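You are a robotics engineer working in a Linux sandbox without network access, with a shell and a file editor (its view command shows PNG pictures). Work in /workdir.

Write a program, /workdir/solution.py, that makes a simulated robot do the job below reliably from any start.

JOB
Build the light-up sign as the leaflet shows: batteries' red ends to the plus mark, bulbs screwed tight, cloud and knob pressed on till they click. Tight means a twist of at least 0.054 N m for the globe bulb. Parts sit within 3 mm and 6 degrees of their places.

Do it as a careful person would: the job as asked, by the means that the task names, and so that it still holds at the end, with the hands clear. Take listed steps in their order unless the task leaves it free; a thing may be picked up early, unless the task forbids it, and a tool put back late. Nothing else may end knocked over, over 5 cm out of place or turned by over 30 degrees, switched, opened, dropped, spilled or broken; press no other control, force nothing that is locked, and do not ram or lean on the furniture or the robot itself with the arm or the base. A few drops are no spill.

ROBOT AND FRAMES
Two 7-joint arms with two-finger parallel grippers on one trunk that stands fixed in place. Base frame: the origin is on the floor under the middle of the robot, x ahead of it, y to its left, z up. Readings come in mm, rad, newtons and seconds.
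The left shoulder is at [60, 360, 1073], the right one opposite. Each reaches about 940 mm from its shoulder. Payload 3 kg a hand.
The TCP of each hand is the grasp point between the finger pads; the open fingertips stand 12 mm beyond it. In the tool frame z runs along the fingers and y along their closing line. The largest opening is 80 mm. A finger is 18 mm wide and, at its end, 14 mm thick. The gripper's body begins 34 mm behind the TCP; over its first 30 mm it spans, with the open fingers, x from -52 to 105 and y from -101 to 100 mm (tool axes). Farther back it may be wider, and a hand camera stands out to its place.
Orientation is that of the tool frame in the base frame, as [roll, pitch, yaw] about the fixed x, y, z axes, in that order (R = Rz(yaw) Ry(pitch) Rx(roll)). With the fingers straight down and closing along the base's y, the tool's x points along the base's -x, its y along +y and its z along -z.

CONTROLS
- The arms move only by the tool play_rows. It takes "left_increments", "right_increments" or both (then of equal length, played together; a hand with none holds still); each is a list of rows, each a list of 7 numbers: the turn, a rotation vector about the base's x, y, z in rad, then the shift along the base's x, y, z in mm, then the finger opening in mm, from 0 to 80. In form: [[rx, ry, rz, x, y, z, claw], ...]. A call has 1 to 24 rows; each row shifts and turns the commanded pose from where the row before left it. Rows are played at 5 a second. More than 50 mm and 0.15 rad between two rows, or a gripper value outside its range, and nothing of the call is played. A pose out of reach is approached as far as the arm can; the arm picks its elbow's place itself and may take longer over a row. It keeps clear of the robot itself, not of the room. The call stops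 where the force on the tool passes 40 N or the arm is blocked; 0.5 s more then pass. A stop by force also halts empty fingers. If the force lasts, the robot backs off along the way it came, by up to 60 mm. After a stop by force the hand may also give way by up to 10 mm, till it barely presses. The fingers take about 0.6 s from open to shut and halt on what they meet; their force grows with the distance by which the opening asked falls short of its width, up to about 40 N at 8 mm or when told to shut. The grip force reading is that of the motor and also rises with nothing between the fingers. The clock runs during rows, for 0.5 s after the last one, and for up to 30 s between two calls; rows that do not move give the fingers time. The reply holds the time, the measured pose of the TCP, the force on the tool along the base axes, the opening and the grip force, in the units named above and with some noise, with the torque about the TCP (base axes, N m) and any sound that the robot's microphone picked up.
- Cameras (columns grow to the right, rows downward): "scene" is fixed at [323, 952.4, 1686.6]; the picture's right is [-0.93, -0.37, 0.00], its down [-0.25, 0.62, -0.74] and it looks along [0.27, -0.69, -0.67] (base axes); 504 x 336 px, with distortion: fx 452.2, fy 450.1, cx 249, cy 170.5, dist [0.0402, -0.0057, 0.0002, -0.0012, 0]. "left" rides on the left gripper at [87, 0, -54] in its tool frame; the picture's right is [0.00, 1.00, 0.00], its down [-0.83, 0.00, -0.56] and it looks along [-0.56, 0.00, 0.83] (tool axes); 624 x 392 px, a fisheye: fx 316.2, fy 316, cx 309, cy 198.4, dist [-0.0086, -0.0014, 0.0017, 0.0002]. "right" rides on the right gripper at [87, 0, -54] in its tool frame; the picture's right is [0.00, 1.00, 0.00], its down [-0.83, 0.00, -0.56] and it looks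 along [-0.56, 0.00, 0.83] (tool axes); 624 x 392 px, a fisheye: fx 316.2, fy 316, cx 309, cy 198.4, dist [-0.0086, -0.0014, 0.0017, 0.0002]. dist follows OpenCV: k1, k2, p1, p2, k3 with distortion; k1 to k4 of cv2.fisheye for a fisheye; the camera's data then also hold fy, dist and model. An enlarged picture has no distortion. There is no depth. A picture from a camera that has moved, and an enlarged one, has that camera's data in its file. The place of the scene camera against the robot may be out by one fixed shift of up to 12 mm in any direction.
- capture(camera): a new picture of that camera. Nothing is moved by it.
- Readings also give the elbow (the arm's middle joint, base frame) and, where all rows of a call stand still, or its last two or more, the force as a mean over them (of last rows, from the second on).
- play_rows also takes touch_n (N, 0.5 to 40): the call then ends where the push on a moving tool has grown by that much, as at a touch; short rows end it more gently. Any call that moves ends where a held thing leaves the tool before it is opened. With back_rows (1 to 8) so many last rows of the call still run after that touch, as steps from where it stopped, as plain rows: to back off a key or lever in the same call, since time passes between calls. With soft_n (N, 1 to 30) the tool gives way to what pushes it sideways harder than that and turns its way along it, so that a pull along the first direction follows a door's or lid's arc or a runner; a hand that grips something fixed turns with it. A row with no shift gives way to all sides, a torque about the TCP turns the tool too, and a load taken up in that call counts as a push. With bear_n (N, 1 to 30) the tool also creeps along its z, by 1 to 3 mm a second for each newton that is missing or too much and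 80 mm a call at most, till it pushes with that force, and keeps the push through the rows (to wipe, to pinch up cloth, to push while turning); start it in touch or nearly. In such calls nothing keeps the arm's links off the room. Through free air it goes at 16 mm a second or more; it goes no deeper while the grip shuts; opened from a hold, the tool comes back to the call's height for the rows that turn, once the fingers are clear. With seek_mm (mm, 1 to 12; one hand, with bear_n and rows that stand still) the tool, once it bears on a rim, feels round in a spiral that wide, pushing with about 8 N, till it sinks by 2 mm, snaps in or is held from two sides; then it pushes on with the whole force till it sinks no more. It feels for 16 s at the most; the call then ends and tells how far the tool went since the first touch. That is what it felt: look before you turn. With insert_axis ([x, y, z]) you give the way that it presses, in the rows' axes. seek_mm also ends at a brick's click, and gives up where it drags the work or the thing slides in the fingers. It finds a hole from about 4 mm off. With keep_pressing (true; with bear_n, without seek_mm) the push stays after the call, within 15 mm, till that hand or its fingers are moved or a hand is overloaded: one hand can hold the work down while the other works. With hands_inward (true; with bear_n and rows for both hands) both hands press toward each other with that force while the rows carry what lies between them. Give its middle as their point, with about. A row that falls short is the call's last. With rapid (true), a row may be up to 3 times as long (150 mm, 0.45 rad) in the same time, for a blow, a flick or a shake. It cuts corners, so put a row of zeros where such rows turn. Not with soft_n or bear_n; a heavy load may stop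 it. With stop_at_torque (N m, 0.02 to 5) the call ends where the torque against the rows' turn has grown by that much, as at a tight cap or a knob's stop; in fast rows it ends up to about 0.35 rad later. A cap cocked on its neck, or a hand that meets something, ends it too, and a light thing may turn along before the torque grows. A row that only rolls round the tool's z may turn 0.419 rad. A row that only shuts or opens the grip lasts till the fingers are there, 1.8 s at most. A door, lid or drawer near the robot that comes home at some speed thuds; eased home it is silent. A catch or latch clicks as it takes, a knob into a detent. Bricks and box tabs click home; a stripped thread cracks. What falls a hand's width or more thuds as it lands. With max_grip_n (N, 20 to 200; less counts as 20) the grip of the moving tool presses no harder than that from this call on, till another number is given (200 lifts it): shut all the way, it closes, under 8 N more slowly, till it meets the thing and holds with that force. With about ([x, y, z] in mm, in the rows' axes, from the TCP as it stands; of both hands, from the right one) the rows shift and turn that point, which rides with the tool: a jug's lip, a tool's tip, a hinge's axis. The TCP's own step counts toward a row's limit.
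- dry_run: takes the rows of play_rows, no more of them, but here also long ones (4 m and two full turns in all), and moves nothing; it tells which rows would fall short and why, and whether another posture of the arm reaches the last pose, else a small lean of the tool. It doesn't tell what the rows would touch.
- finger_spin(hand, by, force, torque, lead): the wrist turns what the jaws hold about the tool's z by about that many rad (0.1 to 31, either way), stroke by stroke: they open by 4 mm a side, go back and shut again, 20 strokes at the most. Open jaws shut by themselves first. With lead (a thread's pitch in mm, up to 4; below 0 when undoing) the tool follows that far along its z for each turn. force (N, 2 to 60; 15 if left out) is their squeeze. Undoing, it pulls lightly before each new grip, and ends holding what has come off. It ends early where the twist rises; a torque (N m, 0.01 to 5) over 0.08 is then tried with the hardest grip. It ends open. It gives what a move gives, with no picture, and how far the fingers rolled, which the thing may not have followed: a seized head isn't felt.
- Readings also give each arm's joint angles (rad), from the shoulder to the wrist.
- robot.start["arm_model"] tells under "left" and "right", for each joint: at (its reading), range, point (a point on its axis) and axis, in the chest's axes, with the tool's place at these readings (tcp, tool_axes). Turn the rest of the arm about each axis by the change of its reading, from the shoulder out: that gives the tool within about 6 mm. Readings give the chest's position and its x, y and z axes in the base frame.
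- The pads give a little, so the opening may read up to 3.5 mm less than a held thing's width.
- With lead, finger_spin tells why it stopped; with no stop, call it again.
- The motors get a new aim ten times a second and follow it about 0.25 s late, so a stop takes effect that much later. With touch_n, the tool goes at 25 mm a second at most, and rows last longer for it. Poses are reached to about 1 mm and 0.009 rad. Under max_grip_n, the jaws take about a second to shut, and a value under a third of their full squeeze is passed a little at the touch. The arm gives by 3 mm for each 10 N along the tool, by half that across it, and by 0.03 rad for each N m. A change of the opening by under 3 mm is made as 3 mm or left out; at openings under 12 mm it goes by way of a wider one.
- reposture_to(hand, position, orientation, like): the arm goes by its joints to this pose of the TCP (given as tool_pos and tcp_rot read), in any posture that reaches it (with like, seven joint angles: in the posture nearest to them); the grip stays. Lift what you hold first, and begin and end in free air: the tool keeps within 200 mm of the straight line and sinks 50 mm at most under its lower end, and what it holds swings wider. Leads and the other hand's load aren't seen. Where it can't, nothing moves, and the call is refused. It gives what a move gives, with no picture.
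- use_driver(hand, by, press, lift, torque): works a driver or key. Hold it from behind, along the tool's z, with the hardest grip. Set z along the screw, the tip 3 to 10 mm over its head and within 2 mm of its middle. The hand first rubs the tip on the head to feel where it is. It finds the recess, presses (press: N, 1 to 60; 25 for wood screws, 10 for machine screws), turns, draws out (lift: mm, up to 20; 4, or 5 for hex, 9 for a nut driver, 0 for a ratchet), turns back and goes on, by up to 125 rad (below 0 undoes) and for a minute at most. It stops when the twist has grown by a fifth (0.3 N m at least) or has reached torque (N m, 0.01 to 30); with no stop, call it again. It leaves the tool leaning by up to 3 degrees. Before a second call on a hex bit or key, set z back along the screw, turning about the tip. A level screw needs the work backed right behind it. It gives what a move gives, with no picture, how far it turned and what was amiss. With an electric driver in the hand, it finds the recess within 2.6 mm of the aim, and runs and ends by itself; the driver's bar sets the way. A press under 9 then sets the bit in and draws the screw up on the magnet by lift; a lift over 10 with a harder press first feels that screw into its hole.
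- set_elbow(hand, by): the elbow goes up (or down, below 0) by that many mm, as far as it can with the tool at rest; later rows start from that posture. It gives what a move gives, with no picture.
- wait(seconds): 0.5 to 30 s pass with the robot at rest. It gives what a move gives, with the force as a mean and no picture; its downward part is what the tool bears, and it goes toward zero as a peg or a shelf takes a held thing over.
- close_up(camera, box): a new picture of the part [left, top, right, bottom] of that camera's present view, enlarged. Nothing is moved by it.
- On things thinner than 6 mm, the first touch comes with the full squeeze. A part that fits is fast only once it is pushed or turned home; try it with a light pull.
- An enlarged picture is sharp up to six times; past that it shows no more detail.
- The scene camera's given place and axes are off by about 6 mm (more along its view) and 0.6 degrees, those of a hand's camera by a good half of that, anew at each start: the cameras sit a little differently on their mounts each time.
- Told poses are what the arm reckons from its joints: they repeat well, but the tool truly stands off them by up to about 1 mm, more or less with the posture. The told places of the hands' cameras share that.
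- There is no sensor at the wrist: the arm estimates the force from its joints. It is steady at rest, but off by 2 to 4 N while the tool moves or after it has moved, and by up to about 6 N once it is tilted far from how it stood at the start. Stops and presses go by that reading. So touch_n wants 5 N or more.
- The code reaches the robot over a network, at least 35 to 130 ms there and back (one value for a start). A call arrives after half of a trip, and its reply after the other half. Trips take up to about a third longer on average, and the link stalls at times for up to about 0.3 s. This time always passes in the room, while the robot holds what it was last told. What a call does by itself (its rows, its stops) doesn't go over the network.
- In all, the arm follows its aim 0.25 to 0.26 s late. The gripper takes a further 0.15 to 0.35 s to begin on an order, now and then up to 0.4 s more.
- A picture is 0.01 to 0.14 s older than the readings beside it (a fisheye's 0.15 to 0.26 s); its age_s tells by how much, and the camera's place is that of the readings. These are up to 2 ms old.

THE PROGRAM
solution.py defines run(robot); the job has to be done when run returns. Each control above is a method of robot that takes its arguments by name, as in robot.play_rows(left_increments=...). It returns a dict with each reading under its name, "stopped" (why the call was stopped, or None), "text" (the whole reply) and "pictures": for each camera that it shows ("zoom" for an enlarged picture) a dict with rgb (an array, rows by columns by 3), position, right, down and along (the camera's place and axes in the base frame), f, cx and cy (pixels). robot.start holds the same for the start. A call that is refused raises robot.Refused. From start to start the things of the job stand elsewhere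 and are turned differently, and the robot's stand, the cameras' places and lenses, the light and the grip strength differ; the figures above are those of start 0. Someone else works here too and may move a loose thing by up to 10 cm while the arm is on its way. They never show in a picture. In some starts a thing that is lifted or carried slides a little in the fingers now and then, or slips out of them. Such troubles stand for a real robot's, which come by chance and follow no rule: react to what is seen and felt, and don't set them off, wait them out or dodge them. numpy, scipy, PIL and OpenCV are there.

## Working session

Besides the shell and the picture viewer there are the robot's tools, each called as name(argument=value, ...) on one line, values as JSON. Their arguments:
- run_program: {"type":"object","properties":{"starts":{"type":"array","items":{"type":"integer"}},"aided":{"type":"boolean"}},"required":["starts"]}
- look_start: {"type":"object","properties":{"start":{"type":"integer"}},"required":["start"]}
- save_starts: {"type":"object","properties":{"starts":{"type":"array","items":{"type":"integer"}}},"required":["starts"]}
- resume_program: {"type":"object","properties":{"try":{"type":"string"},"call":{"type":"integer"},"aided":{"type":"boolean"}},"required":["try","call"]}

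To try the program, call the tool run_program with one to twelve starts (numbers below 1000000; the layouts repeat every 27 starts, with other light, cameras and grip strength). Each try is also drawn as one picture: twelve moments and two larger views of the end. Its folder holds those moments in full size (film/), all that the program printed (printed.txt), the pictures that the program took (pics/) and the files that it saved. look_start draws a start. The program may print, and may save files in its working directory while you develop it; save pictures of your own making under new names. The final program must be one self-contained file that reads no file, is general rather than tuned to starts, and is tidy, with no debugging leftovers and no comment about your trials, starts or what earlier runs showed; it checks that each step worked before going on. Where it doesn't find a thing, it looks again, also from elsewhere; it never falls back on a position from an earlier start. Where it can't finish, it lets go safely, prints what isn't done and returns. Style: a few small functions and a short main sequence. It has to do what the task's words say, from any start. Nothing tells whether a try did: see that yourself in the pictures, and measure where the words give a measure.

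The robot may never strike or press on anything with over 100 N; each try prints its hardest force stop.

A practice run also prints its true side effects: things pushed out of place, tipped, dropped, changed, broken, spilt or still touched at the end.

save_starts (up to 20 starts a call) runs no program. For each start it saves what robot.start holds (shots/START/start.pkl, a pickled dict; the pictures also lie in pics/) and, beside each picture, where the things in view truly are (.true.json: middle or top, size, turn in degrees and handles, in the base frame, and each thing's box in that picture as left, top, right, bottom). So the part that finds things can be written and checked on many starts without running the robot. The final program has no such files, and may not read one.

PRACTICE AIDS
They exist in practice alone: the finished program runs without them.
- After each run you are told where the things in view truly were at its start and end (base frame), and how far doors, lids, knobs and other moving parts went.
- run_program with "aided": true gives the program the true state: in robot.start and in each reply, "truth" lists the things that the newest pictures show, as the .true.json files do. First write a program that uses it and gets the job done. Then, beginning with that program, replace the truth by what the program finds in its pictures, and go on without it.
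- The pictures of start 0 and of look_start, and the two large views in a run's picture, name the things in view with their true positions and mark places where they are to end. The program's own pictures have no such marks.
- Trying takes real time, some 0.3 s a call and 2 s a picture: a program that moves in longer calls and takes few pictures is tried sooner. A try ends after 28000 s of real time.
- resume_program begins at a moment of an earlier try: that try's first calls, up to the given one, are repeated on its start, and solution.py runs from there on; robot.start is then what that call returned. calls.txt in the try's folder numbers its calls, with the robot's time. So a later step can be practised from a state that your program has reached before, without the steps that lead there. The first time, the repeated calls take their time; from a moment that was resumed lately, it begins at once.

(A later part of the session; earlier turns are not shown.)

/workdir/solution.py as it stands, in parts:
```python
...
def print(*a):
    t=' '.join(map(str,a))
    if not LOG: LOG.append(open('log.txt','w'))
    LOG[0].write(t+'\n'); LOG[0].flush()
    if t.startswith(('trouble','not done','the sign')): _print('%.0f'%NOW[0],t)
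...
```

```bash
cd /workdir && cat build.sh && ls && wc -l src/*.py && cat src/a_head.py src/b_shapes.py
```

```text
cd /workdir; cat src/a_head.py src/b_shapes.py src/c_vision.py src/d_arm.py src/e_bench.py src/f_steps.py > solution.py
if [ "$1" != final ]; then cat src/z_debug.py $1 >> solution.py; fi
python3 -c "import solution"
bias.py
brief.sh
build.sh
cal6.pkl
cal7.pkl
dv.py
e1.py
e2.py
e3.py
e_lib.py
ed.py
ev.py
fb.py
geo.py
hv.py
lib0.py
lib1.py
mk.sh
mont.py
off.py
pics
runs
shots
show.sh
solution.py
src
src_014
start0
t1.py
t2.py
t3.py
t4.py
t5.py
t6.py
t7.py
t8.py
t9.py
tools.py
   87 src/a_head.py
  193 src/b_shapes.py
  131 src/c_vision.py
  109 src/d_arm.py
  248 src/e_bench.py
  231 src/f_steps.py
   18 src/x_dev.py
   41 src/y_inject.py
   75 src/z_debug.py
 1133 total
"""Builds the light-up sign: batteries, cloud, moon, star, bulbs, knob.

The left arm finds the parts with its own camera and fits them. The board and the bulb
holder are slid within its reach where needed, and slid back at the end.
Lengths are in mm and angles in degrees. A pose is a 4 x 4 matrix in the base frame.
"""
import re
from collections import namedtuple
from dataclasses import dataclass
from itertools import product

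import cv2
import numpy as np
from scipy.ndimage import map_coordinates
from scipy.optimize import least_squares
from scipy.spatial.transform import Rotation


class Trouble(Exception):
    """A step did not work out."""


# ---------------------------------------------------------------- poses

def shift(x=0.0, y=0.0, z=0.0):
    pose = np.eye(4)
    pose[:3, 3] = x, y, z
    return pose


def turn(x=0.0, y=0.0, z=0.0):
    pose = np.eye(4)
    pose[:3, :3] = Rotation.from_rotvec([x, y, z], degrees=True).as_matrix()
    return pose


def flat(x, y, z, yaw=0.0):
    return shift(x, y, z) @ turn(z=yaw)


def above(pose, height):
    return shift(z=height) @ pose


def place_of(pose):
    return pose[:3, 3]


def apply(pose, points):
    return np.asarray(points, float) @ pose[:3, :3].T + pose[:3, 3]


def inverse(pose):
    return np.linalg.inv(pose)


def wrap(angle):
    return (angle + 180) % 360 - 180


def yaw_of(pose):
    return np.degrees(np.arctan2(pose[1, 0] - pose[0, 1], pose[0, 0] + pose[1, 1]))


def tilt_of(pose):
    return np.degrees(np.arccos(np.clip(pose[2, 2], -1, 1)))


def rotvec_of(pose):
    return Rotation.from_matrix(pose[:3, :3]).as_rotvec(degrees=True)


def gap(a, b):
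    return np.linalg.norm(place_of(a) - place_of(b))


def twist(a, b):
    return np.linalg.norm(rotvec_of(inverse(a) @ b))


def nudge(pose, by, axes=np.eye(3)):
    """The pose shifted by by[:3] and turned about its own origin by by[3:], both along axes."""
    moved = turn(*axes @ by[3:]) @ pose
    moved[:3, 3] = place_of(pose) + axes @ by[:3]
    return moved


# ---------------------------------------------------------------- shapes of the kit
# A shape maps the eye's place to outline points, their directions (the thing lies to the
# left as the eye sees it) and the tint in which the thing stands out there. Glass may look
# lighter or darker than what lies behind it.

TINTS = np.array([[1 / 3, 1 / 3, 1 / 3], [0.5, 0.5, -1], [1, -0.7, -0.3], [-0.8, 1, -0.2], [0, 0, 1]])
LIGHT, YELLOW, RED, GREEN, GLASS = range(5)


def arc(x, y, radius, start=0, end=360):
    angles = np.radians(np.linspace(start, end, 2 + int(abs(end - start) / 8)))
    return np.c_[x + radius * np.cos(angles), y + radius * np.sin(angles)]


def oblong(x, y, length, width):
    return [x, y] + np.array([[-1, -1], [1, -1], [1, 1], [-1, 1]]) * [length / 2, width / 2]


def trace(corners, spacing):
    """Evenly spaced points round a closed line, with their directions."""
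    loop = np.vstack([corners, corners[:1]])
    sides = np.diff(loop, axis=0)
    lengths = np.linalg.norm(sides, axis=1)
    ends = np.cumsum(lengths)
    marks = np.arange(spacing / 2, ends[-1], spacing)
    side = np.searchsorted(ends, marks)
    along = sides[side] / lengths[side, None]
    return loop[side + 1] - along * (ends[side] - marks)[:, None], along


def plate(corners, top, tint, bottom=None, spacing=2.0):
    """The edge of a level face; with bottom, the silhouette of the whole plate."""
    points, along = trace(np.asarray(corners, float), spacing)
    outward = np.c_[along[:, 1], -along[:, 0]]

    def shape(eye):
        facing = np.sum((eye[:2] - points) * outward, axis=1) > 0
        height = np.where(facing, top if bottom is None else bottom, top)
        return np.c_[points, height], np.c_[along, 0 * height], np.full(len(points), tint)
    return shape


def solid(cloud, tint, spacing=1.5):
    """The silhouette of a convex body."""
    def shape(eye):
        ahead = cloud.mean(0) - eye
        across = np.cross(ahead, [0.3, 0.2, 0.1])
        rays = cloud - eye
        seen = np.c_[rays @ across, rays @ np.cross(across, ahead) / np.linalg.norm(ahead)]
        hull = cv2.convexHull(np.float32(1e3 * seen / (rays @ ahead)[:, None]), returnPoints=False)
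        points, along = trace(cloud[hull[:, 0]], spacing)
        return points, along, np.full(len(points), tint)
    return shape


def lathe(*profile):
    """Points on a round body about z, from (radius, z) pairs."""
    return np.vstack([np.insert(arc(0, 0, radius), 2, z, axis=1) for radius, z in profile])


def join(*shapes):
    return lambda eye: tuple(np.concatenate(column) for column in zip(*(s(eye) for s in shapes)))


def pentagram(*radii):
    angles = np.radians(90 + np.arange(5 * len(radii)) * 72 / len(radii))
    return np.c_[np.cos(angles), np.sin(angles)] * np.tile(radii, 5)[:, None]


def part_of(shape, keep):
    """Those points of a shape for which keep(points, eye) holds."""
    def kept(eye):
        outline = shape(eye)
        return tuple(column[keep(outline[0], eye)] for column in outline)
    return kept


def moved(shape, pose):
    def there(eye):
        points, along, tints = shape(apply(inverse(pose), eye))
        return apply(pose, points), along @ pose[:3, :3].T, tints
    return there


def block(x, y, length, width, bottom, top):
    return np.vstack([np.insert(oblong(x, y, length, width), 2, z, axis=1) for z in (bottom, top)])


def band(eye):
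    """The line on a battery where its red end begins."""
    ring = arc(0, 0, CELL_RADIUS)[:-1]
    ring = ring[np.sum((eye[1:] - ring) * ring, axis=1) > 0.4 * CELL_RADIUS * np.linalg.norm(eye[1:])]
    along = np.c_[0 * ring[:, 0], -ring[:, 1], ring[:, 0]] / CELL_RADIUS
    return np.insert(ring, 0, CELL_BAND, axis=1), along, np.full(len(ring), RED)


def globe(eye):
    """The silhouette of a bulb's glass."""
    distance = np.linalg.norm(eye)
    across = np.cross(eye, [0.3, 0.2, 0.1])
    axes = np.array([across, np.cross(eye, across) / distance]) / np.linalg.norm(across)
    rim = arc(0, 0, GLOBE * np.sqrt(1 - (GLOBE / distance) ** 2))[:-1]
    points = eye * (GLOBE / distance) ** 2 + rim @ axes
    return points, np.c_[-rim[:, 1], rim[:, 0]] @ axes / GLOBE, np.full(len(points), GLASS)


def beside_globe(points, eye):
    return np.linalg.norm(np.cross(points, eye), axis=1) > (GLOBE + 0.5) * np.linalg.norm(points - eye, axis=1)


@dataclass(eq=False)
class Part:
    name: str
    shape: object
    outline: np.ndarray     # seen from above
    period: float = 360     # the turn after which it looks the same
    height: float = 0       # of its origin over the table
    berth: float = 8        # the room to leave round it

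    @property
    def half(self):
        return np.abs(self.outline).max(axis=0)


GLOBE, CELL_RADIUS, CELL_BAND = 12.5, 5.1, 7.7
CELL_BODY = lathe((CELL_RADIUS, -22.1), (CELL_RADIUS, 20.6))[:, [2, 0, 1]]
CLOUD_LINE = np.vstack([arc(26, -12.5, 14, -90, 78), arc(12.3, 8.3, 18, -23, 154),
                        arc(-17.5, 10.3, 15, 22, 218), arc(-26, -12.5, 14, 103, 270)])
MOON_LINE = np.vstack([arc(0, 0, 26, 56, 304), arc(17.5, 0, 21.3, 259, 101)])
STAR_LINE = pentagram(78, 40)
HOLES = range(-110, 111, 55)

BOARD = Part('board', plate(oblong(0, 0, 284, 164)[::-1], 17.4, LIGHT, spacing=4), oblong(0, 0, 300, 180), 180)
HOLDER = Part('bulb holder', join(solid(block(0, 0, 36, 260, 0, 19), YELLOW, 4),
                                  *(plate(arc(0, y, 5.3)[::-1], 19, LIGHT, spacing=2.5) for y in HOLES)),
              oblong(0, 0, 36, 260), 180)
REST = Part('battery rest', solid(block(0, 0, 39.6, 71.6, 0.3, 5), YELLOW, 3), oblong(0, 0, 40, 72), 180)
CELL = Part('battery', join(part_of(solid(CELL_BODY, GREEN), lambda points, eye: points[:, 0] < CELL_BAND),
                            part_of(solid(CELL_BODY, RED), lambda points, eye: points[:, 0] > CELL_BAND), band),
            oblong(0, 0, 44, 11), height=10.4, berth=36)
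CLOUD = Part('cloud', plate(CLOUD_LINE, 14, LIGHT), CLOUD_LINE, berth=26)
MOON = Part('moon', plate(MOON_LINE, 10.5, YELLOW, 0, 1.5), MOON_LINE, berth=24)
STAR = Part('star', join(plate(STAR_LINE, 8, RED, 0, 3),
                         *(plate(arc(x, y, 7.8)[::-1], 8, RED, 0, 3) for x, y in pentagram(50))), STAR_LINE, 72)
KNOB = Part('knob', solid(lathe((11.9, 0), (11.9, 15.5), (11, 17)), YELLOW), arc(0, 0, 12), 1, berth=22)
BULB = Part('bulb', join(globe, part_of(solid(lathe((7, -9.5), (7, -15)), GLASS, 1), beside_globe),
                         part_of(solid(lathe((4.7, -15), (4.7, -23.6), (2.9, -26)), GLASS, 1),
                                 lambda points, eye: beside_globe(points, eye) & (points[:, 2] < -20))),
            arc(0, 0, GLOBE), 1, 34)

# The board's origin lies on the table under its middle, with x towards the plus mark.
FACE = 14
SOCKETS = pentagram(50) + [-60, -6]
RINGS = [join(plate(arc(x, y, 7), 30, LIGHT, spacing=1.5), plate(arc(x, y, 5)[::-1], 30, LIGHT, spacing=1.5))
         for x, y in SOCKETS]
BOX = join(part_of(solid(block(88, -50, 52, 48.5, FACE, 35), LIGHT, 2), lambda points, eye: abs(points[:, 0] - 88) > 12),
           *(plate(oblong(130, -50, *size), 14.6, RED, spacing=2) for size in ((15, 3.8), (3.8, 15))))
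PEGS = join(*(solid(lathe((2.5, FACE), (2.5, 21.5), (1.5, 22.5)) + [52.4, y, 0], YELLOW, 1) for y in (42.6, 61.4)))
NUT = plate([113, 52] + 8.08 * np.array([[np.cos(a), np.sin(a)] for a in np.radians(np.arange(30, 360, 60))]),
            17, LIGHT, spacing=1)


def grasps(point, yaws, leans=(0,), depth=0):
    """Poses of the hand on a part. Upright, its TCP is depth mm over the point; leaning, its tips get no lower."""
    return [flat(*point, yaw) @ turn(y=lean) @ shift(z=depth + 9 * np.tan(np.radians(lean)))
            for lean in leans for yaw in yaws]


@dataclass(eq=False)
class Step:
    part: Part
    seat: np.ndarray        # the part's place on the board
    marks: tuple            # the shapes on the board that it covers there
    grasps: list
    width: float            # between the fingers
    rest: float             # how far over its seat it lies before it is pressed or screwed home
    entry: float            # how far it slides in before that
    top: float = None       # the height on the part at which it is pressed till it clicks


ROUND = range(0, 360, 15)
STEPS = [
    *(Step(CELL, shift(88, y, 22.8), (), grasps((0, 0, 0), (0, 180), depth=9.5), 10.5, 5.5, 12, 5.2)
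      for y in (-37.75, -62.25)),
    Step(CLOUD, shift(88, -50, 30.3), (BOX,), grasps((-3.5, -0.9, 17), (0, 180)), 51, 0.9, 3.8, 14),
    Step(MOON, shift(66.1, 52, FACE), (PEGS,), grasps((-13.9, 0, 5), (-90, 90), (0, 12, 20, 25), 9.5), 24, 0, 8.5),
    Step(STAR, shift(-60, -6, FACE), (), grasps((0, 0, 15), range(18, 360, 36), (0, 12, 22, 32), 7.5), 26, 0, 16),
    *(Step(BULB, shift(*SOCKETS[k], 45.2), (RINGS[k],), grasps((0, 0, 0), ROUND, (0, 10, 20), 1.5), 25, 4.3, 6.3)
      for k in (0, 1, 4, 2, 3)),
    Step(KNOB, shift(113, 52, 17.3), (NUT,), grasps((0, 0, 18), ROUND), 24, 1.2, 10, 17),
]
```

```bash
cd /workdir && cat src/c_vision.py
```

```text
# ---------------------------------------------------------------- seeing

class View:
    """A picture with its camera; mount corrects the camera's told pose."""

    def __init__(self, picture, mount):
        self.picture = picture
        self.told = shift(*picture['position'])
        self.told[:3, :3] = Rotation.from_matrix(np.c_[picture['right'], picture['down'], picture['along']]).as_matrix()
        self.remount(mount)
        levels = cv2.GaussianBlur(np.float32(picture['rgb']), (0, 0), 0.8)
        self.tints = np.moveaxis(np.log(levels + 25) @ np.float32(TINTS.T), 2, 0).copy()
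        self.tints[LIGHT] = levels.mean(axis=2) / 128

    def remount(self, mount):
        self.camera = nudge(self.told, mount, self.told[:3, :3])
        self.eye = place_of(self.camera)

    def project(self, points):
        return project(self.picture, self.camera, points)

    def shows(self, pixels):
        return np.all((pixels > 4) & (pixels < np.array(self.tints.shape[:0:-1]) - 5), axis=-1)


def project(lens, camera, points):
    local = (points - place_of(camera)) @ camera[:3, :3]
    if lens.get('model') == 'fisheye':
        radius = np.hypot(local[..., 0], local[..., 1]) + 1e-9
        angle = np.arctan2(radius, local[..., 2])
        scale = angle * np.polyval([*lens['dist'][::-1], 1], angle ** 2) / radius
    else:
        scale = 1 / np.maximum(local[..., 2], 1)
    return local[..., :2] * scale[..., None] * [lens['f'], lens.get('fy', lens['f'])] + [lens['cx'], lens['cy']]


def outline_in(view, shape, pose):
    return shape(apply(inverse(pose), view.eye))


def search(view, shape, centre, reach, cell, yaws, skip=()):
    """The best match (score, pose) of a level shape within reach of centre, but not at the points in skip."""
    points, _, tints = shape(view.eye - centre)
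    inner, margin = int(reach / cell), int((np.linalg.norm(points, axis=1).max() + 25) / cell)
    grid = cell * np.arange(-inner - margin, inner + margin + 1)
    pixels = view.project(centre + np.stack([*np.meshgrid(grid, grid), np.zeros((len(grid),) * 2)], axis=-1))
    pixels, inside = np.float32(pixels), view.shows(pixels)
    slopes = {}
    for tint in np.unique(tints):
        level = cv2.remap(view.tints[tint], pixels, None, cv2.INTER_LINEAR, borderMode=cv2.BORDER_REPLICATE)
        slope = np.array(np.gradient(cv2.GaussianBlur(level, (0, 0), 1.0))[::-1])
        slopes[tint] = slope * inside / (np.hypot(*slope) + np.float32(0.035))

    def onto_grid(points):
        rays = points - view.eye
        return (view.eye + rays * (centre[2] - view.eye[2]) / rays[..., 2:] - centre)[..., :2]

    offsets = np.stack(np.meshgrid(grid[margin:-margin], grid[margin:-margin]), axis=-1)
    allowed = np.ones(offsets.shape[:2])
    for point in skip:
        allowed[np.linalg.norm(offsets - onto_grid(point), axis=-1) < 18] = 0
    best = -1, None
    for yaw in yaws:
        pose = flat(*centre, yaw)
        points, along, tints = outline_in(view, shape, pose)
        ends = onto_grid(apply(pose, [points, points + 0.1 * along]))
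        along = (ends[1] - ends[0]) / (np.linalg.norm(ends[1] - ends[0], axis=1, keepdims=True) + 1e-9)
        columns, rows = np.clip(np.rint(ends[0] / cell).astype(int) + margin, 0, 2 * margin).T
        score = 0
        for tint, slope in slopes.items():
            for image, inward in zip(slope, (-along[:, 1], along[:, 0])):
                kernel = np.zeros((2 * margin + 1,) * 2, np.float32)
                np.add.at(kernel, (rows, columns), inward * (tints == tint) / len(tints))
                score = score + allowed * cv2.matchTemplate(image, kernel, cv2.TM_CCORR)
        if score.max() > best[0]:
            best = score.max(), shift(*offsets.reshape(-1, 2)[score.argmax()]) @ pose
    return best


Edges = namedtuple('Edges', 'points pixels inward scale expected')


def find_edges(view, shape, pose, reach):
    """The picture's edges within reach of the outline that the shape has at this pose."""
    points, along, tints = outline_in(view, shape, pose)
    world = apply(pose, points)
    pixels = view.project(world)
    ahead = view.project(apply(pose, points + 0.1 * along)) - pixels
    inward = np.c_[ahead[:, 1], -ahead[:, 0]] / (np.linalg.norm(ahead, axis=1, keepdims=True) + 1e-9)
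    scale = np.linalg.norm(view.project(world + view.camera[:3, 0]) - pixels, axis=1)
    width = max(reach * np.median(scale), 1.5) + 1.5
    steps = np.arange(-width, width + 0.1, 0.5)
    probes = pixels[:, None] + inward[:, None] * steps[:, None]
    layers = np.broadcast_to(tints[:, None], probes.shape[:2])
    slope = np.gradient(map_coordinates(view.tints, [layers, probes[..., 1], probes[..., 0]], order=1), 0.5, axis=1)
    slope[tints == GLASS] = np.abs(slope[tints == GLASS])
    peak = (slope * (1 - 0.5 * (steps / width) ** 2)).argmax(axis=1)
    height = slope[np.arange(len(peak)), peak]
    weight = np.maximum(slope - 0.5 * height[:, None], 0) * (np.abs(steps - steps[peak, None]) < 2.6)
    offset = weight @ steps / (weight.sum(axis=1) + 1e-9)
    seen = view.shows(pixels) & view.shows(probes[:, 0]) & view.shows(probes[:, -1])
    found = seen & (height > 0.015) & (peak > 0) & (peak < len(steps) - 1)
    return Edges(points[found], (pixels + inward * offset[:, None])[found], inward[found], scale[found], seen.sum())


def misses(view, edges, pose):
    """How far, in mm, the found edges lie from the outline at this pose."""
    return np.sum((view.project(apply(pose, edges.points)) - edges.pixels) * edges.inward, axis=1) / edges.scale


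def fit(view, shape, pose, slack, reach=3.0, axes=np.eye(3)):
    """Refines a pose on the picture's edges; slack is how far each of its six numbers may be off.

    Gives the pose and the share of the outline that agrees with it.
    """
    slack, start, change = np.array(slack, float), pose, np.zeros(6)
    for width in (reach, reach, reach / 2, reach / 4, 0.5, 0.4):
        edges = find_edges(view, shape, pose, width)
        if len(edges.points) < 12:
            return pose, 0.0
        spread = max(width / 4, 0.5 / np.median(edges.scale))

        def errors(x):
            off = misses(view, edges, nudge(start, x * slack, axes)) / spread
            return np.r_[np.sign(off) * np.sqrt(np.log1p(off ** 2) / 4), x]
        change = least_squares(errors, change, max_nfev=12).x
        pose = nudge(start, change * slack, axes)
    edges = find_edges(view, shape, pose, 0.8)
    return pose, np.sum(np.abs(misses(view, edges, pose)) < 0.3 + 1.6 / edges.scale) / max(edges.expected, 1)
```

```bash
cd /workdir && cat src/d_arm.py src/e_bench.py
```

```text
# ---------------------------------------------------------------- moving
# A hand's pose is that of its TCP, with z up the wrist and x pointing away from its camera.

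SHOULDERS = {'left': np.array([60, 360, 1073]), 'right': np.array([60, -360, 1073])}
STRETCH = 708       # how far the wrist may be from the shoulder
ROLL = 155          # how far the wrist rolls from the middle of its range with ease
DOWN = turn(y=180)
STILL = [0] * 6


class Arm:
    """One arm with its gripper and its camera."""

    def __init__(self, robot, side):
        self.robot, self.side, self.shoulder = robot, side, SHOULDERS[side]
        self.clicked = False
        self.note(robot.start)
        self.claw = 80
        self.mount = np.zeros(6)
        self.lens = robot.start['pictures'][side]
        self.camera = inverse(self.pose) @ View(self.lens, self.mount).told

    def note(self, reply):
        self.reply = reply
        self.pose = shift(*reply[self.side + '_tool_pos'])
        self.pose[:3, :3] = Rotation.from_euler('xyz', reply[self.side + '_tcp_rot']).as_matrix() @ DOWN[:3, :3]
        self.opening = reply[self.side + '_opening']
        self.clicked |= bool(re.search('heard.*(snap|click)', reply['text']))

    def call(self, control, **arguments):
        try:
            reply = getattr(self.robot, control)(**arguments)
        except self.robot.Refused as refusal:
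            raise Trouble(refusal)
        if self.side + '_tool_pos' in reply:
            self.note(reply)
        return reply

    def play(self, rows, **options):
        """Plays rows of turns and shifts, until one of them is stopped."""
        for first in range(0, len(rows), 24):
            batch = [[*map(float, row), float(self.claw)] for row in rows[first:first + 24]]
            self.call('play_rows', **{self.side + '_increments': batch}, **options)
            if 'left the tool' in str(self.reply['stopped']):
                raise Trouble('the part slipped out of the fingers')
            if self.reply['stopped']:
                return

    def bearing(self, hand):
        way = place_of(hand) - self.shoulder
        return np.degrees(np.arctan2(way[1], way[0]))

    def roll(self, hand):
        return wrap(yaw_of(hand) - self.bearing(hand) + 45)

    def shortfall(self, hand):
        """How far a pose of the hand lies beyond easy reach."""
        way = apply(hand, [0, 0, 207]) - self.shoulder
        along = way @ hand[:3, 2]
        return max(np.hypot(np.sqrt(way @ way - along ** 2) - 88, along) - STRETCH, 0)

    def strain(self, hand):
        roll = abs(self.roll(hand))
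        return 5 * self.shortfall(hand) + 0.3 * max(roll - ROLL, 0) + 0.01 * roll + 0.1 * tilt_of(hand)

    def move(self, goal, step=40, **options):
        """Goes straight to a pose, rolling the wrist the way that its range allows."""
        spin = self.roll(goal) + self.bearing(goal) - self.roll(self.pose) - self.bearing(self.pose)
        if twist(self.pose, goal) < 15:
            spin = wrap(spin)
        tilt = rotvec_of(turn(z=-spin) @ goal @ inverse(self.pose))
        way = place_of(goal) - place_of(self.pose)
        count = int(max(np.linalg.norm(way) / step, (abs(spin) + np.linalg.norm(tilt)) / min(step / 2, 8))) + 1
        turns = [turn(z=spin * k / count) @ turn(*tilt * k / count) for k in range(count + 1)]
        self.play([[*np.radians(rotvec_of(b @ a.T)), *way / count] for a, b in zip(turns, turns[1:])], **options)

    def feel(self, goal, step=5, force=7):
        """Moves until it touches something twice over; tells how far it stayed off the goal."""
        for attempt in range(4):
            start = self.pose
            self.move(goal, step, touch_n=force)
            if gap(self.pose, goal) < 1.5 or (attempt and gap(self.pose, start) < 1.5):
                break
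        return gap(self.pose, goal)

    def centre(self, goal):
        """Takes out what is left sideways between the hand and the goal."""
        for _ in range(5):
            way = place_of(goal)[:2] - place_of(self.pose)[:2]
            if np.linalg.norm(way) < 0.35:
                return
            self.play([[0, 0, 0, *np.clip(0.7 * way, -3, 3), 0]])

    def grip(self, opening, force=200):
        self.claw = min(opening, 80)
        self.play([STILL] * 2, max_grip_n=force)

    def look(self, point=None, size=None):
        """The whole picture, or the part that shows size mm round a point, enlarged."""
        if point is None:
            return View(self.call('capture', camera=self.side)['pictures'][self.side], self.mount)
        camera = self.pose @ self.camera
        half = max(0.5 * size * self.lens['f'] / np.linalg.norm(point - place_of(camera)), 35)
        corner = np.array(self.lens['rgb'].shape[1::-1]) - 1
        middle = np.clip(project(self.lens, camera, point), 20, corner - 20)
        box = np.r_[np.maximum(middle - half, 0), np.minimum(middle + half, corner)]
        return View(self.call('close_up', camera=self.side, box=[int(b) for b in box])['pictures']['zoom'], self.mount)


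# ---------------------------------------------------------------- finding things

LOOKOUTS = [flat(570, 130, 1050), flat(570, -60, 980), flat(620, 330, 980), flat(690, 130, 980, -90)]
PARKS = {'left': flat(450, 480, 1060), 'right': flat(450, -480, 1060)}
TILES = list(product((620, 820), (-120, 80, 280, 480)))
HOVER = 105         # the height over the table at which a hand travels
LEVEL = [3, 3, 0, 0, 0, 4]
SURE = 0.38         # the rating from which a match in a wide view counts
STAYS = 1.25        # by so much a match counts more at the place where the thing last was


class Bench:
    """The arms, the table and what is known of the things on it."""

    def __init__(self, robot):
        self.arm, self.helper = Arm(robot, 'left'), Arm(robot, 'right')
        self.table = 740.0      # a first guess; calibrate measures it
        self.poses = {}         # where each loose thing was last seen
        self.slid = {BOARD: np.eye(4), HOLDER: np.eye(4)}
        self.placed, self.done = [], []

    def over(self, hand, extra=0):
        return above(hand, self.table + HOVER + extra - hand[2, 3])

    def marks(self, *covered):
        """What shows of the board, with the bulbs that are fast in it."""
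        bare = [step for step in STEPS if step not in (*self.placed, *covered)]
        return join(BOARD.shape, *(mark for step in bare for mark in step.marks),
                    *(moved(globe, step.seat) for step in self.done if step.part is BULB))

    def loose(self):
        """The things that should lie on the table, the bulbs aside."""
        left = {step.part for step in STEPS if step not in self.placed}
        return [BOARD, HOLDER, REST] + [part for part in (STAR, CLOUD, MOON, KNOB, CELL) if part in left]

    def holes(self):
        """The places of bulbs in the holder, near ones first: those still to be emptied, and the others."""
        holes = sorted((shift(0, y, BULB.height) for y in HOLES), key=lambda hole: (self.poses[HOLDER] @ hole)[0, 3])
        used = sum(step.part is BULB for step in self.placed)
        return holes[used:], holes[:used]


def travel(bench, arm, goal, claw=None):
    """Takes a hand up into the free air, and there to the goal, setting its opening on the way."""
    if arm.pose[2, 3] < bench.table + HOVER - 10:
        arm.move(bench.over(arm.pose), 15)
    if claw is not None:
        arm.claw = claw
    for _ in range(2):
        arm.move(goal)
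        arm.play([STILL])
        if gap(arm.pose, goal) < 4 and twist(arm.pose, goal) < 3:
            return
    raise Trouble('the hand does not get there')


def alike(pose, other, part):
    """Of the poses at which the part looks the same, the one nearest to the other."""
    return pose @ turn(z=part.period * round(wrap(yaw_of(other) - yaw_of(pose)) / part.period))


def match(view, part, centre, reach, cell, skip=()):
    """The part's best pose near centre, after a rating of it from 0 to 1."""
    yaws = np.arange(0, part.period, np.degrees(2 * cell / max(part.half)))
    score, pose = search(view, part.shape, centre, reach, cell, yaws, skip)
    pose, share = fit(view, part.shape, pose, LEVEL, 1.5 * cell)
    return share * score, pose


def spot(bench, view, part):
    """Where a wide view shows the part, or None."""
    cell = np.clip(max(part.half) / 12, 2, 4)
    skip = [place_of(bench.poses[BOARD] @ step.seat) for step in bench.placed if part is not BOARD]
    if part is KNOB and MOON in bench.poses:
        skip.append(place_of(bench.poses[MOON]))
    last, matches = bench.poses.get(part), []
    if last is not None:
        rating, pose = match(view, part, place_of(last), 25, cell, skip)
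        matches.append((STAYS * rating, pose))
    if last is None or rating < 1.2 * SURE:
        matches += [match(view, part, np.r_[tile, bench.table + part.height], 105, cell, skip) for tile in TILES]
    rating, pose = max(matches, key=lambda found: found[0])
    if rating > SURE:
        return pose if last is None else alike(pose, last, part)


def survey(bench, *wanted):
    """Notes where the loose things lie now; looks from elsewhere too until the wanted ones are seen."""
    missing = bench.loose()
    for lookout in LOOKOUTS:
        travel(bench, bench.arm, lookout, 80)
        view = bench.arm.look()
        for part in list(missing):
            pose = spot(bench, view, part)
            if pose is not None:
                if part is BOARD and BOARD not in bench.poses:
                    pose = max(pose, pose @ turn(z=180), key=lambda p: fit(view, bench.marks(), p, LEVEL)[1])
                bench.poses[part] = pose
                missing.remove(part)
        if not set(wanted) & set(missing):
            return
    raise Trouble('no %s in sight' % ' and no '.join(part.name for part in wanted if part in missing))


def sight(arm, part, guess):
    """The exact pose of a part that lies under the hand, about as guessed, or None."""
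    view = arm.look(place_of(guess), 2 * max(part.half) + 50)
    rating, pose = match(view, part, place_of(guess), 24, np.clip(max(part.half) / 40, 1.2, 3))
    if rating > SURE / 2:
        return alike(pose, guess, part)


def sight_board(bench, view, *covered):
    """Notes the exact pose of the board from a close view of a piece of it."""
    board, marks = bench.poses[BOARD], bench.marks(*covered)
    for reach in (3, 25):
        pose = search(view, marks, place_of(board), reach, 1.5, yaw_of(board) + np.linspace(-reach, reach, 7) / 6)[1]
        pose, share = fit(view, marks, pose, LEVEL)
        if share > 0.35:
            bench.poses[BOARD] = pose
            return pose
    raise Trouble('the board is not where it was')


def calibrate(bench):
    """Finds how the camera sits on the hand, and the table's height, from five views of the sockets."""
    arm, board, marks = bench.arm, bench.poses[BOARD], join(BOARD.shape, *RINGS)
    middle = apply(board, [*SOCKETS.mean(axis=0), 30])
    sightings = []
    for yaw, lean in ((0, 0), (0, -20), (-90, 0), (-180, 20), (-180, 0)):
        travel(bench, arm, flat(*middle + [-35, 0, 110], yaw) @ turn(y=lean))
        view = arm.look(middle, 150)
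        pose = max((search(view, marks, place_of(above(board, height)), 25, 1.5, [yaw_of(board)])
                    for height in range(-12, 13, 6)), key=lambda found: found[0])[1]
        pose, share = fit(view, marks, pose, [3, 3, 8, 0, 0, 2])
        if share < 0.7:
            raise Trouble('the sockets are not in sight')
        sightings.append((view, find_edges(view, marks, pose, 0.5)))

    def board_at(x):
        return nudge(board, np.r_[x[6:9], 0, 0, x[9]])

    def errors(x):
        for view, _ in sightings:
            view.remount(x[:6])
        return np.concatenate([misses(view, edges, board_at(x)) for view, edges in sightings])

    best = least_squares(errors, np.zeros(10), loss='soft_l1', f_scale=0.2)
    if np.percentile(np.abs(best.fun), 90) > 0.7:
        raise Trouble('the views of the sockets do not agree')
    arm.mount, bench.poses = best.x[:6], {BOARD: board_at(best.x)}
    bench.table = bench.poses[BOARD][2, 3]


# ---------------------------------------------------------------- bringing things within reach

HANDLES = {BOARD: (grasps((20, -86, FACE + 13.2), (0, 180)), 8), HOLDER: (grasps((0, 0, 19), (-90, 90)), 36)}


def edge_points(bench, leave_out):
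    """Points round the things on the table, and the room to leave by each."""
    parts = [part for part in bench.loose() if part in bench.poses and part not in leave_out]
    lines = [apply(bench.poses[part], np.insert(trace(part.outline, 5)[0], 2, 0, axis=1)) for part in parts]
    return np.vstack(lines), np.repeat([part.berth for part in parts], [len(line) for line in lines])


def clearance(points, pose, half):
    """How far the points lie, seen from above, outside an oblong with these half sides."""
    beyond = np.abs(apply(inverse(flat(*place_of(pose), yaw_of(pose))), points)[:, :2]) - half
    return np.linalg.norm(np.maximum(beyond, 0), axis=1) + np.minimum(beyond.max(axis=1), 0)


def best_stand(bench, part, cost, changes):
    """Of the changes (x, y, turn) by which the part slides without meeting anything, the cheapest one's pose."""
    start, half = bench.poses[part], part.half
    points, berths = edge_points(bench, [part])
    room = np.minimum(berths, clearance(points, start, half) - 1)

    def stand(change, share=1.0):
        return nudge(start, share * np.array([change[0], change[1], 0, 0, 0, change[2]]))

    for change in sorted(changes, key=lambda c: cost(stand(c)) + 0.02 * np.hypot(c[0], c[1]) + 0.1 * abs(c[2])):
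        if all(np.all(clearance(points, stand(change, share), half) > room) for share in np.linspace(1, 0.1, 10)):
            return stand(change)
    return start


def slide(bench, part, cost, changes):
    """Slides the board by its rim, or the bulb holder, over the table to where the cost is least."""
    arm, (handles, width) = bench.helper if part is HOLDER else bench.arm, HANDLES[part]
    start = bench.poses[part]
    handle = min(handles, key=lambda handle: arm.strain(start @ handle))
    goal = best_stand(bench, part, lambda pose: cost(pose) + 5 * arm.shortfall(pose @ handle), changes)
    if gap(start, goal) + twist(start, goal) < 4:
        return
    if part is HOLDER:
        travel(bench, bench.arm, PARKS['left'])
    try:
        travel(bench, arm, bench.over(start @ handle), 1.2 * width + 10)
        seen = sight_board(bench, arm.look(place_of(start @ handle), 200)) if part is BOARD else start
        if gap(seen, start) > 12 or arm.feel(seen @ handle) > 2:
            raise Trouble('the %s is not where it was' % part.name)
        arm.grip(0, force=28)
        if abs(arm.opening - width + 1) > 3.5:
            raise Trouble('the %s is not in the fingers' % part.name)
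        before = arm.pose
        arm.feel(goal @ inverse(start) @ before, force=14)
        bench.slid[part] = arm.pose @ inverse(before) @ bench.slid[part]
        slid = arm.pose @ inverse(before) @ start
        bench.poses[part] = flat(*place_of(slid)[:2], bench.table, yaw_of(slid))
    finally:
        arm.grip(1.2 * width + 10)
        travel(bench, arm, PARKS['right'] if part is HOLDER else bench.over(arm.pose))
    survey(bench, part)


def bring_seats(bench, steps):
    """Slides the board so that an upright hand gets to these seats, or as near as may be."""
    def cost(board):
        return max(bench.arm.shortfall(above(board @ step.seat, 8)) for step in steps)
    if cost(bench.poses[BOARD]) > 0:
        slide(bench, BOARD, cost, product(range(-90, 11, 6), range(-20, 221, 10), (-10, -5, 0, 5)))


def bring_bulbs(bench):
    """Slides the holder so that an upright hand gets to its bulbs, or as near as may be."""
    holes = bench.holes()[0]

    def cost(holder):
        overhang = max(bench.poses[REST][0, 3] + 25 - holder[0, 3], 0)
        return max(bench.arm.shortfall(holder @ hole) for hole in holes) + 10 * overhang
    if min(bench.arm.shortfall(bench.poses[HOLDER] @ hole) for hole in holes) > 0:
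        slide(bench, HOLDER, cost, product(range(-200, 41, 10), range(0, 121, 10), range(-10, 61, 10)))


def slide_back(bench, part):
    """Undoes the slides of the board or the holder."""
    if np.allclose(bench.slid[part], np.eye(4)):
        return
    survey(bench, part)
    home, now = inverse(bench.slid[part]) @ bench.poses[part], bench.poses[part]
    way, angle = place_of(home) - place_of(now), wrap(yaw_of(home) - yaw_of(now))
    changes = product(*(np.r_[0, length + np.arange(-32, 33, 4)] for length in way[:2]), (angle, 0))
    slide(bench, part, lambda pose: gap(pose, home) + twist(pose, home), changes)
    if gap(bench.poses[part], home) + twist(bench.poses[part], home) > 30:
        raise Trouble('the %s is not back in its place' % part.name)
```

```bash
cd /workdir && cat src/f_steps.py
```

```text
# ---------------------------------------------------------------- fitting the parts

FINGER = 16
SLACK = 6           # the room between each open finger and the part


def finger_room(step, hand, obstacles):
    """The room beside the open fingers of a hand that is round the part."""
    return clearance(obstacles, hand, [9, step.width / 2 + SLACK + FINGER]).min()


def choose_grasp(bench, step, pose, obstacles):
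    """The grasp that suits both where the part lies and its seat, and the seat as turned for that grasp."""
    arm, board = bench.arm, bench.poses[BOARD]
    spins = range(0, 360, 30) if step.part.period == 1 else [0]
    if 1 < step.part.period < 360:
        spins = [yaw_of(inverse(board @ step.seat) @ alike(board @ step.seat, pose, step.part))]
    seats = [step.seat @ turn(z=spin) for spin in spins]

    def cost(grasp, seat):
        crowding = max(5 - finger_room(step, pose @ grasp, obstacles), 0)
        return arm.strain(pose @ grasp) + arm.strain(board @ seat @ grasp) + 2 * crowding
    return min(product(step.grasps, seats), key=lambda pair: cost(*pair))


def make_room(bench, step, grasp, obstacles):
    """Drags a part with the shut fingertips to where the fingers fit round it; gives its new pose."""
    arm, start = bench.arm, bench.poses[step.part]
    goal = best_stand(bench, step.part, lambda pose: max(8 - finger_room(step, pose @ grasp, obstacles), 0),
                      product(range(-30, 31, 5), range(-30, 31, 5), [0]))
    top = flat(*place_of(start @ grasp)[:2], bench.table + 18, yaw_of(start @ grasp))
    travel(bench, arm, bench.over(top), 0)
    arm.feel(top)
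    arm.play([STILL] * 3, bear_n=8)
    arm.move(goal @ inverse(start) @ arm.pose, 3, bear_n=8)
    return goal


def look_at_hold(arm, part, hold):
    return arm.look(place_of(arm.pose @ hold), 2.6 * max(part.half) + 30)


def find(bench, step):
    """Gets the part and its seat within reach; gives the poses at which to look for the part."""
    part = step.part
    survey(bench, BOARD, HOLDER if part is BULB else part)
    later = STEPS[STEPS.index(step):]
    bring_seats(bench, later if part is BULB else [s for s in later if s.part is part])
    guesses = [bench.poses[part]] if part in bench.poses else []
    if part is CELL and all(clearance([place_of(guesses[0])], bench.poses[base], base.half) > 0 for base in (REST, BOARD)):
        guesses[0][2, 3] = bench.table + CELL_RADIUS
    if part is BULB:
        bring_bulbs(bench)
        guesses += [bench.poses[HOLDER] @ hole for holes in bench.holes() for hole in holes]
    return guesses


def reach_for(bench, step):
    """Sets the open fingers down round the part; gives the part's pose and its seat."""
    arm, part = bench.arm, step.part
    for guess in find(bench, step):
        obstacles = edge_points(bench, [part, {CELL: REST, BULB: HOLDER}.get(part)])[0]
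        grasp, seat = choose_grasp(bench, step, guess, obstacles)
        if guess[2, 3] < bench.table + 1 and finger_room(step, guess @ grasp, obstacles) < 1:
            guess = make_room(bench, step, grasp, obstacles)
        travel(bench, arm, bench.over(guess @ grasp), step.width + 2 * SLACK)
        pose = sight(arm, part, guess)
        if pose is not None:
            if arm.feel(pose @ grasp) > 2.5:
                raise Trouble('the fingers do not get down by the %s' % part.name)
            return pose, seat
    raise Trouble('the %s is not where it was' % part.name)


def take(arm, step, pose):
    """Grips the part; gives its pose in the hand."""
    part = step.part
    arm.grip(0)
    view = look_at_hold(arm, part, inverse(arm.pose) @ pose)
    seen, share = fit(view, part.shape, pose, [2, 2, 0, 0, 0, 3 * (part.period > 1)])
    if abs(arm.opening - step.width + 1) > 3.5 or share < 0.4:
        raise Trouble('the %s is not well in the fingers' % part.name)
    return inverse(arm.pose) @ seen


def put_back(bench, step, hand):
    """Lets go; what is still in the fingers goes back to where the hand took it."""
    arm = bench.arm
    arm.grip(0)
    if arm.opening > step.width / 2 and gap(arm.pose, hand) > 3:
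        travel(bench, arm, bench.over(hand))
        arm.feel(hand)
    arm.grip(step.width + 2 * SLACK)


def check_hold(arm, step, hold):
    """The part's pose in the hand as it is now."""
    if arm.opening < step.width / 2:
        raise Trouble('the %s slipped out of the fingers' % step.part.name)
    view, pose = look_at_hold(arm, step.part, hold), arm.pose @ hold
    slack = [3, 1, 3, 2, 6, 3 * (step.part.period > 1)]
    seen, share = fit(view, step.part.shape, pose, slack, 4, arm.pose[:3, :3])
    if share < 0.4:
        raise Trouble('the %s has turned in the fingers' % step.part.name)
    # One picture tells the distance only roughly: within that doubt, a part has slid straight down.
    seen, ray = inverse(arm.pose) @ seen, place_of(hold) - place_of(arm.camera)
    return shift(*ray / ray[0] * np.clip(hold[0, 3] - seen[0, 3], -2, 2)) @ seen


def insert(bench, step, hold, seat):
    """Lowers the held part into its seat and lets go of it."""
    arm = bench.arm
    for _ in range(3):
        hand = bench.poses[BOARD] @ seat @ inverse(hold)
        # A leaning hand stands off, so that the part does not hide its seat from the camera.
        travel(bench, arm, bench.over(hand @ shift(x=tilt_of(hand) * max(step.part.half) / 35), 20))
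        hold = check_hold(arm, step, hold)
        board = sight_board(bench, arm.look(place_of(bench.poses[BOARD] @ seat), 150))
        goal = above(board @ seat, step.rest) @ inverse(hold)
        arm.feel(above(goal, step.entry + 3))
        arm.centre(goal)
        if arm.feel(goal, 1) > step.entry / 2:
            arm.play([STILL] * 3, bear_n=8, seek_mm=3, insert_axis=[0, 0, -1])
        if arm.pose[2, 3] - goal[2, 3] < step.entry / 2:
            arm.grip(step.width + 5)
            return
    raise Trouble('the %s does not go into its place' % step.part.name)


def offset_at_seat(bench, step, height):
    """How far the part lies, as seen from above, from being height mm over its seat."""
    arm, part = bench.arm, step.part
    travel(bench, arm, bench.over(arm.pose, 10))
    view = arm.look(place_of(bench.poses[BOARD] @ step.seat), max(130, 2.4 * max(part.half)))
    goal = above(sight_board(bench, view, step) @ step.seat, height)
    pose, share = fit(view, part.shape, goal, [3, 3, 0, 0, 0, 4 * (part.period > 1)], 4)
    return gap(pose, goal) + twist(pose, goal) / 4 if share > 0.45 else np.inf


def upright(bench, step, height):
    """An upright pose of the hand over the part's seat, along the board."""
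    seat = above(bench.poses[BOARD] @ step.seat, height)
    return min(seat, seat @ turn(z=180), key=bench.arm.strain)


def press(bench, step):
    """Presses the part with the shut fingertips, harder and harder, till it clicks."""
    arm, top = bench.arm, upright(bench, step, step.top + 12.5)
    travel(bench, arm, bench.over(top), 0)
    arm.feel(above(top, step.rest + 3))
    if arm.pose[2, 3] > top[2, 3] + step.rest + 5:
        raise Trouble('the %s stands too high' % step.part.name)
    for force in (12, 18, 24, 30, 30):
        if not arm.clicked:
            arm.play([STILL] * 8, bear_n=force, soft_n=3)
    if not arm.clicked:
        arm.feel(above(arm.pose, -8), 1, 12)
    if not arm.clicked:
        raise Trouble('the %s does not click' % step.part.name)


def screw(bench, step):
    """Turns a bulb that stands in its socket until it is tight."""
    arm, seat = bench.arm, place_of(bench.poses[BOARD] @ step.seat)
    grasp = flat(*seat + [0, 0, step.rest + 3], arm.bearing(shift(*seat)) + 20)
    travel(bench, arm, bench.over(grasp), step.width + 10)
    if arm.feel(grasp) > 2.5:
        raise Trouble('the fingers do not get down by the bulb')
    arm.centre(grasp)
    for torque in (0.07, 0.13):
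        arm.call('finger_spin', hand=arm.side, by=25, force=15, torque=torque, lead=2)
        arm.claw = arm.opening
    if 'rose to the torque' not in arm.reply['text'] or offset_at_seat(bench, step, 0) > 1.3:
        raise Trouble('the bulb is not tight')


def place(bench, step):
    """Takes the part from the table to its seat."""
    arm, part = bench.arm, step.part
    pose, seat = reach_for(bench, step)
    hand, arm.clicked = arm.pose, False
    try:
        insert(bench, step, take(arm, step, pose), seat)
    except Trouble:
        put_back(bench, step, hand)
        raise
    bench.poses[part] = above(bench.poses[BOARD] @ seat, step.rest)
    if offset_at_seat(bench, step, step.rest) > 2.2:
        raise Trouble('the %s does not sit in its place' % part.name)
    del bench.poses[part]
    bench.placed.append(step)


def fit_part(bench, step):
    if step not in bench.placed:
        place(bench, step)
    if step.top:
        press(bench, step)
    if step.part is BULB:
        screw(bench, step)
    bench.done.append(step)


def prepare(bench):
    travel(bench, bench.helper, PARKS['right'])
    survey(bench, BOARD)
    calibrate(bench)
    survey(bench, *bench.loose())


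def persist(bench, action, *arguments):
    """Tries an action a few times; tells whether it worked."""
    for _ in range(4):
        try:
            action(bench, *arguments)
            return True
        except Trouble as trouble:
            print('trouble:', trouble)
    return False


def run(robot):
    bench = Bench(robot)
    if persist(bench, prepare):
        for step in STEPS:
            if not persist(bench, fit_part, step):
                break
    undone = [step.part.name for step in STEPS if step not in bench.done]
    undone += [part.name + ' back in its place' for part in (HOLDER, BOARD) if not persist(bench, slide_back, part)]
    persist(bench, travel, bench.arm, PARKS['left'], 80)
    print('not done: ' + ', '.join(undone) if undone else 'the sign is built')
```

```bash
cd /workdir && sh build.sh final && awk 'length > 120 {print FILENAME": "FNR": "length}' solution.py; python3 -m pyflakes solution.py 2>&1 | head; python3 - <<'E'
import ast,re,collections
src=open('/workdir/solution.py').read()
t=ast.parse(src)
names=[]
for n in ast.walk(t):
    if isinstance(n,(ast.FunctionDef,ast.ClassDef)): names.append(n.name)
    if isinstance(n,ast.Name) and isinstance(n.ctx,ast.Store): names.append(n.id)
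    if isinstance(n,ast.Attribute) and isinstance(n.ctx,ast.Store): names.append(n.attr)
    if isinstance(n,ast.arg): names.append(n.arg)
    if isinstance(n,ast.alias): names.append(n.asname or n.name)
for n in sorted(set(names)):
    c=len(re.findall(r'\b'+re.escape(n)+r'\b',src))
    if c<2: print('once:',n)
print(len(src.splitlines()),'lines')
print([l for l in src.splitlines() if 'open(' in l or 'truth' in l or 'print(' in l])
E
tail -5 solution.py
```

```text
solution.py: 243: 121
solution.py: 818: 123
python3.13: No module named pyflakes
once: run
999 lines
["            print('trouble:', trouble)", "    print('not done: ' + ', '.join(undone) if undone else 'the sign is built')"]
                break
    undone = [step.part.name for step in STEPS if step not in bench.done]
    undone += [part.name + ' back in its place' for part in (HOLDER, BOARD) if not persist(bench, slide_back, part)]
    persist(bench, travel, bench.arm, PARKS['left'], 80)
    print('not done: ' + ', '.join(undone) if undone else 'the sign is built')
```

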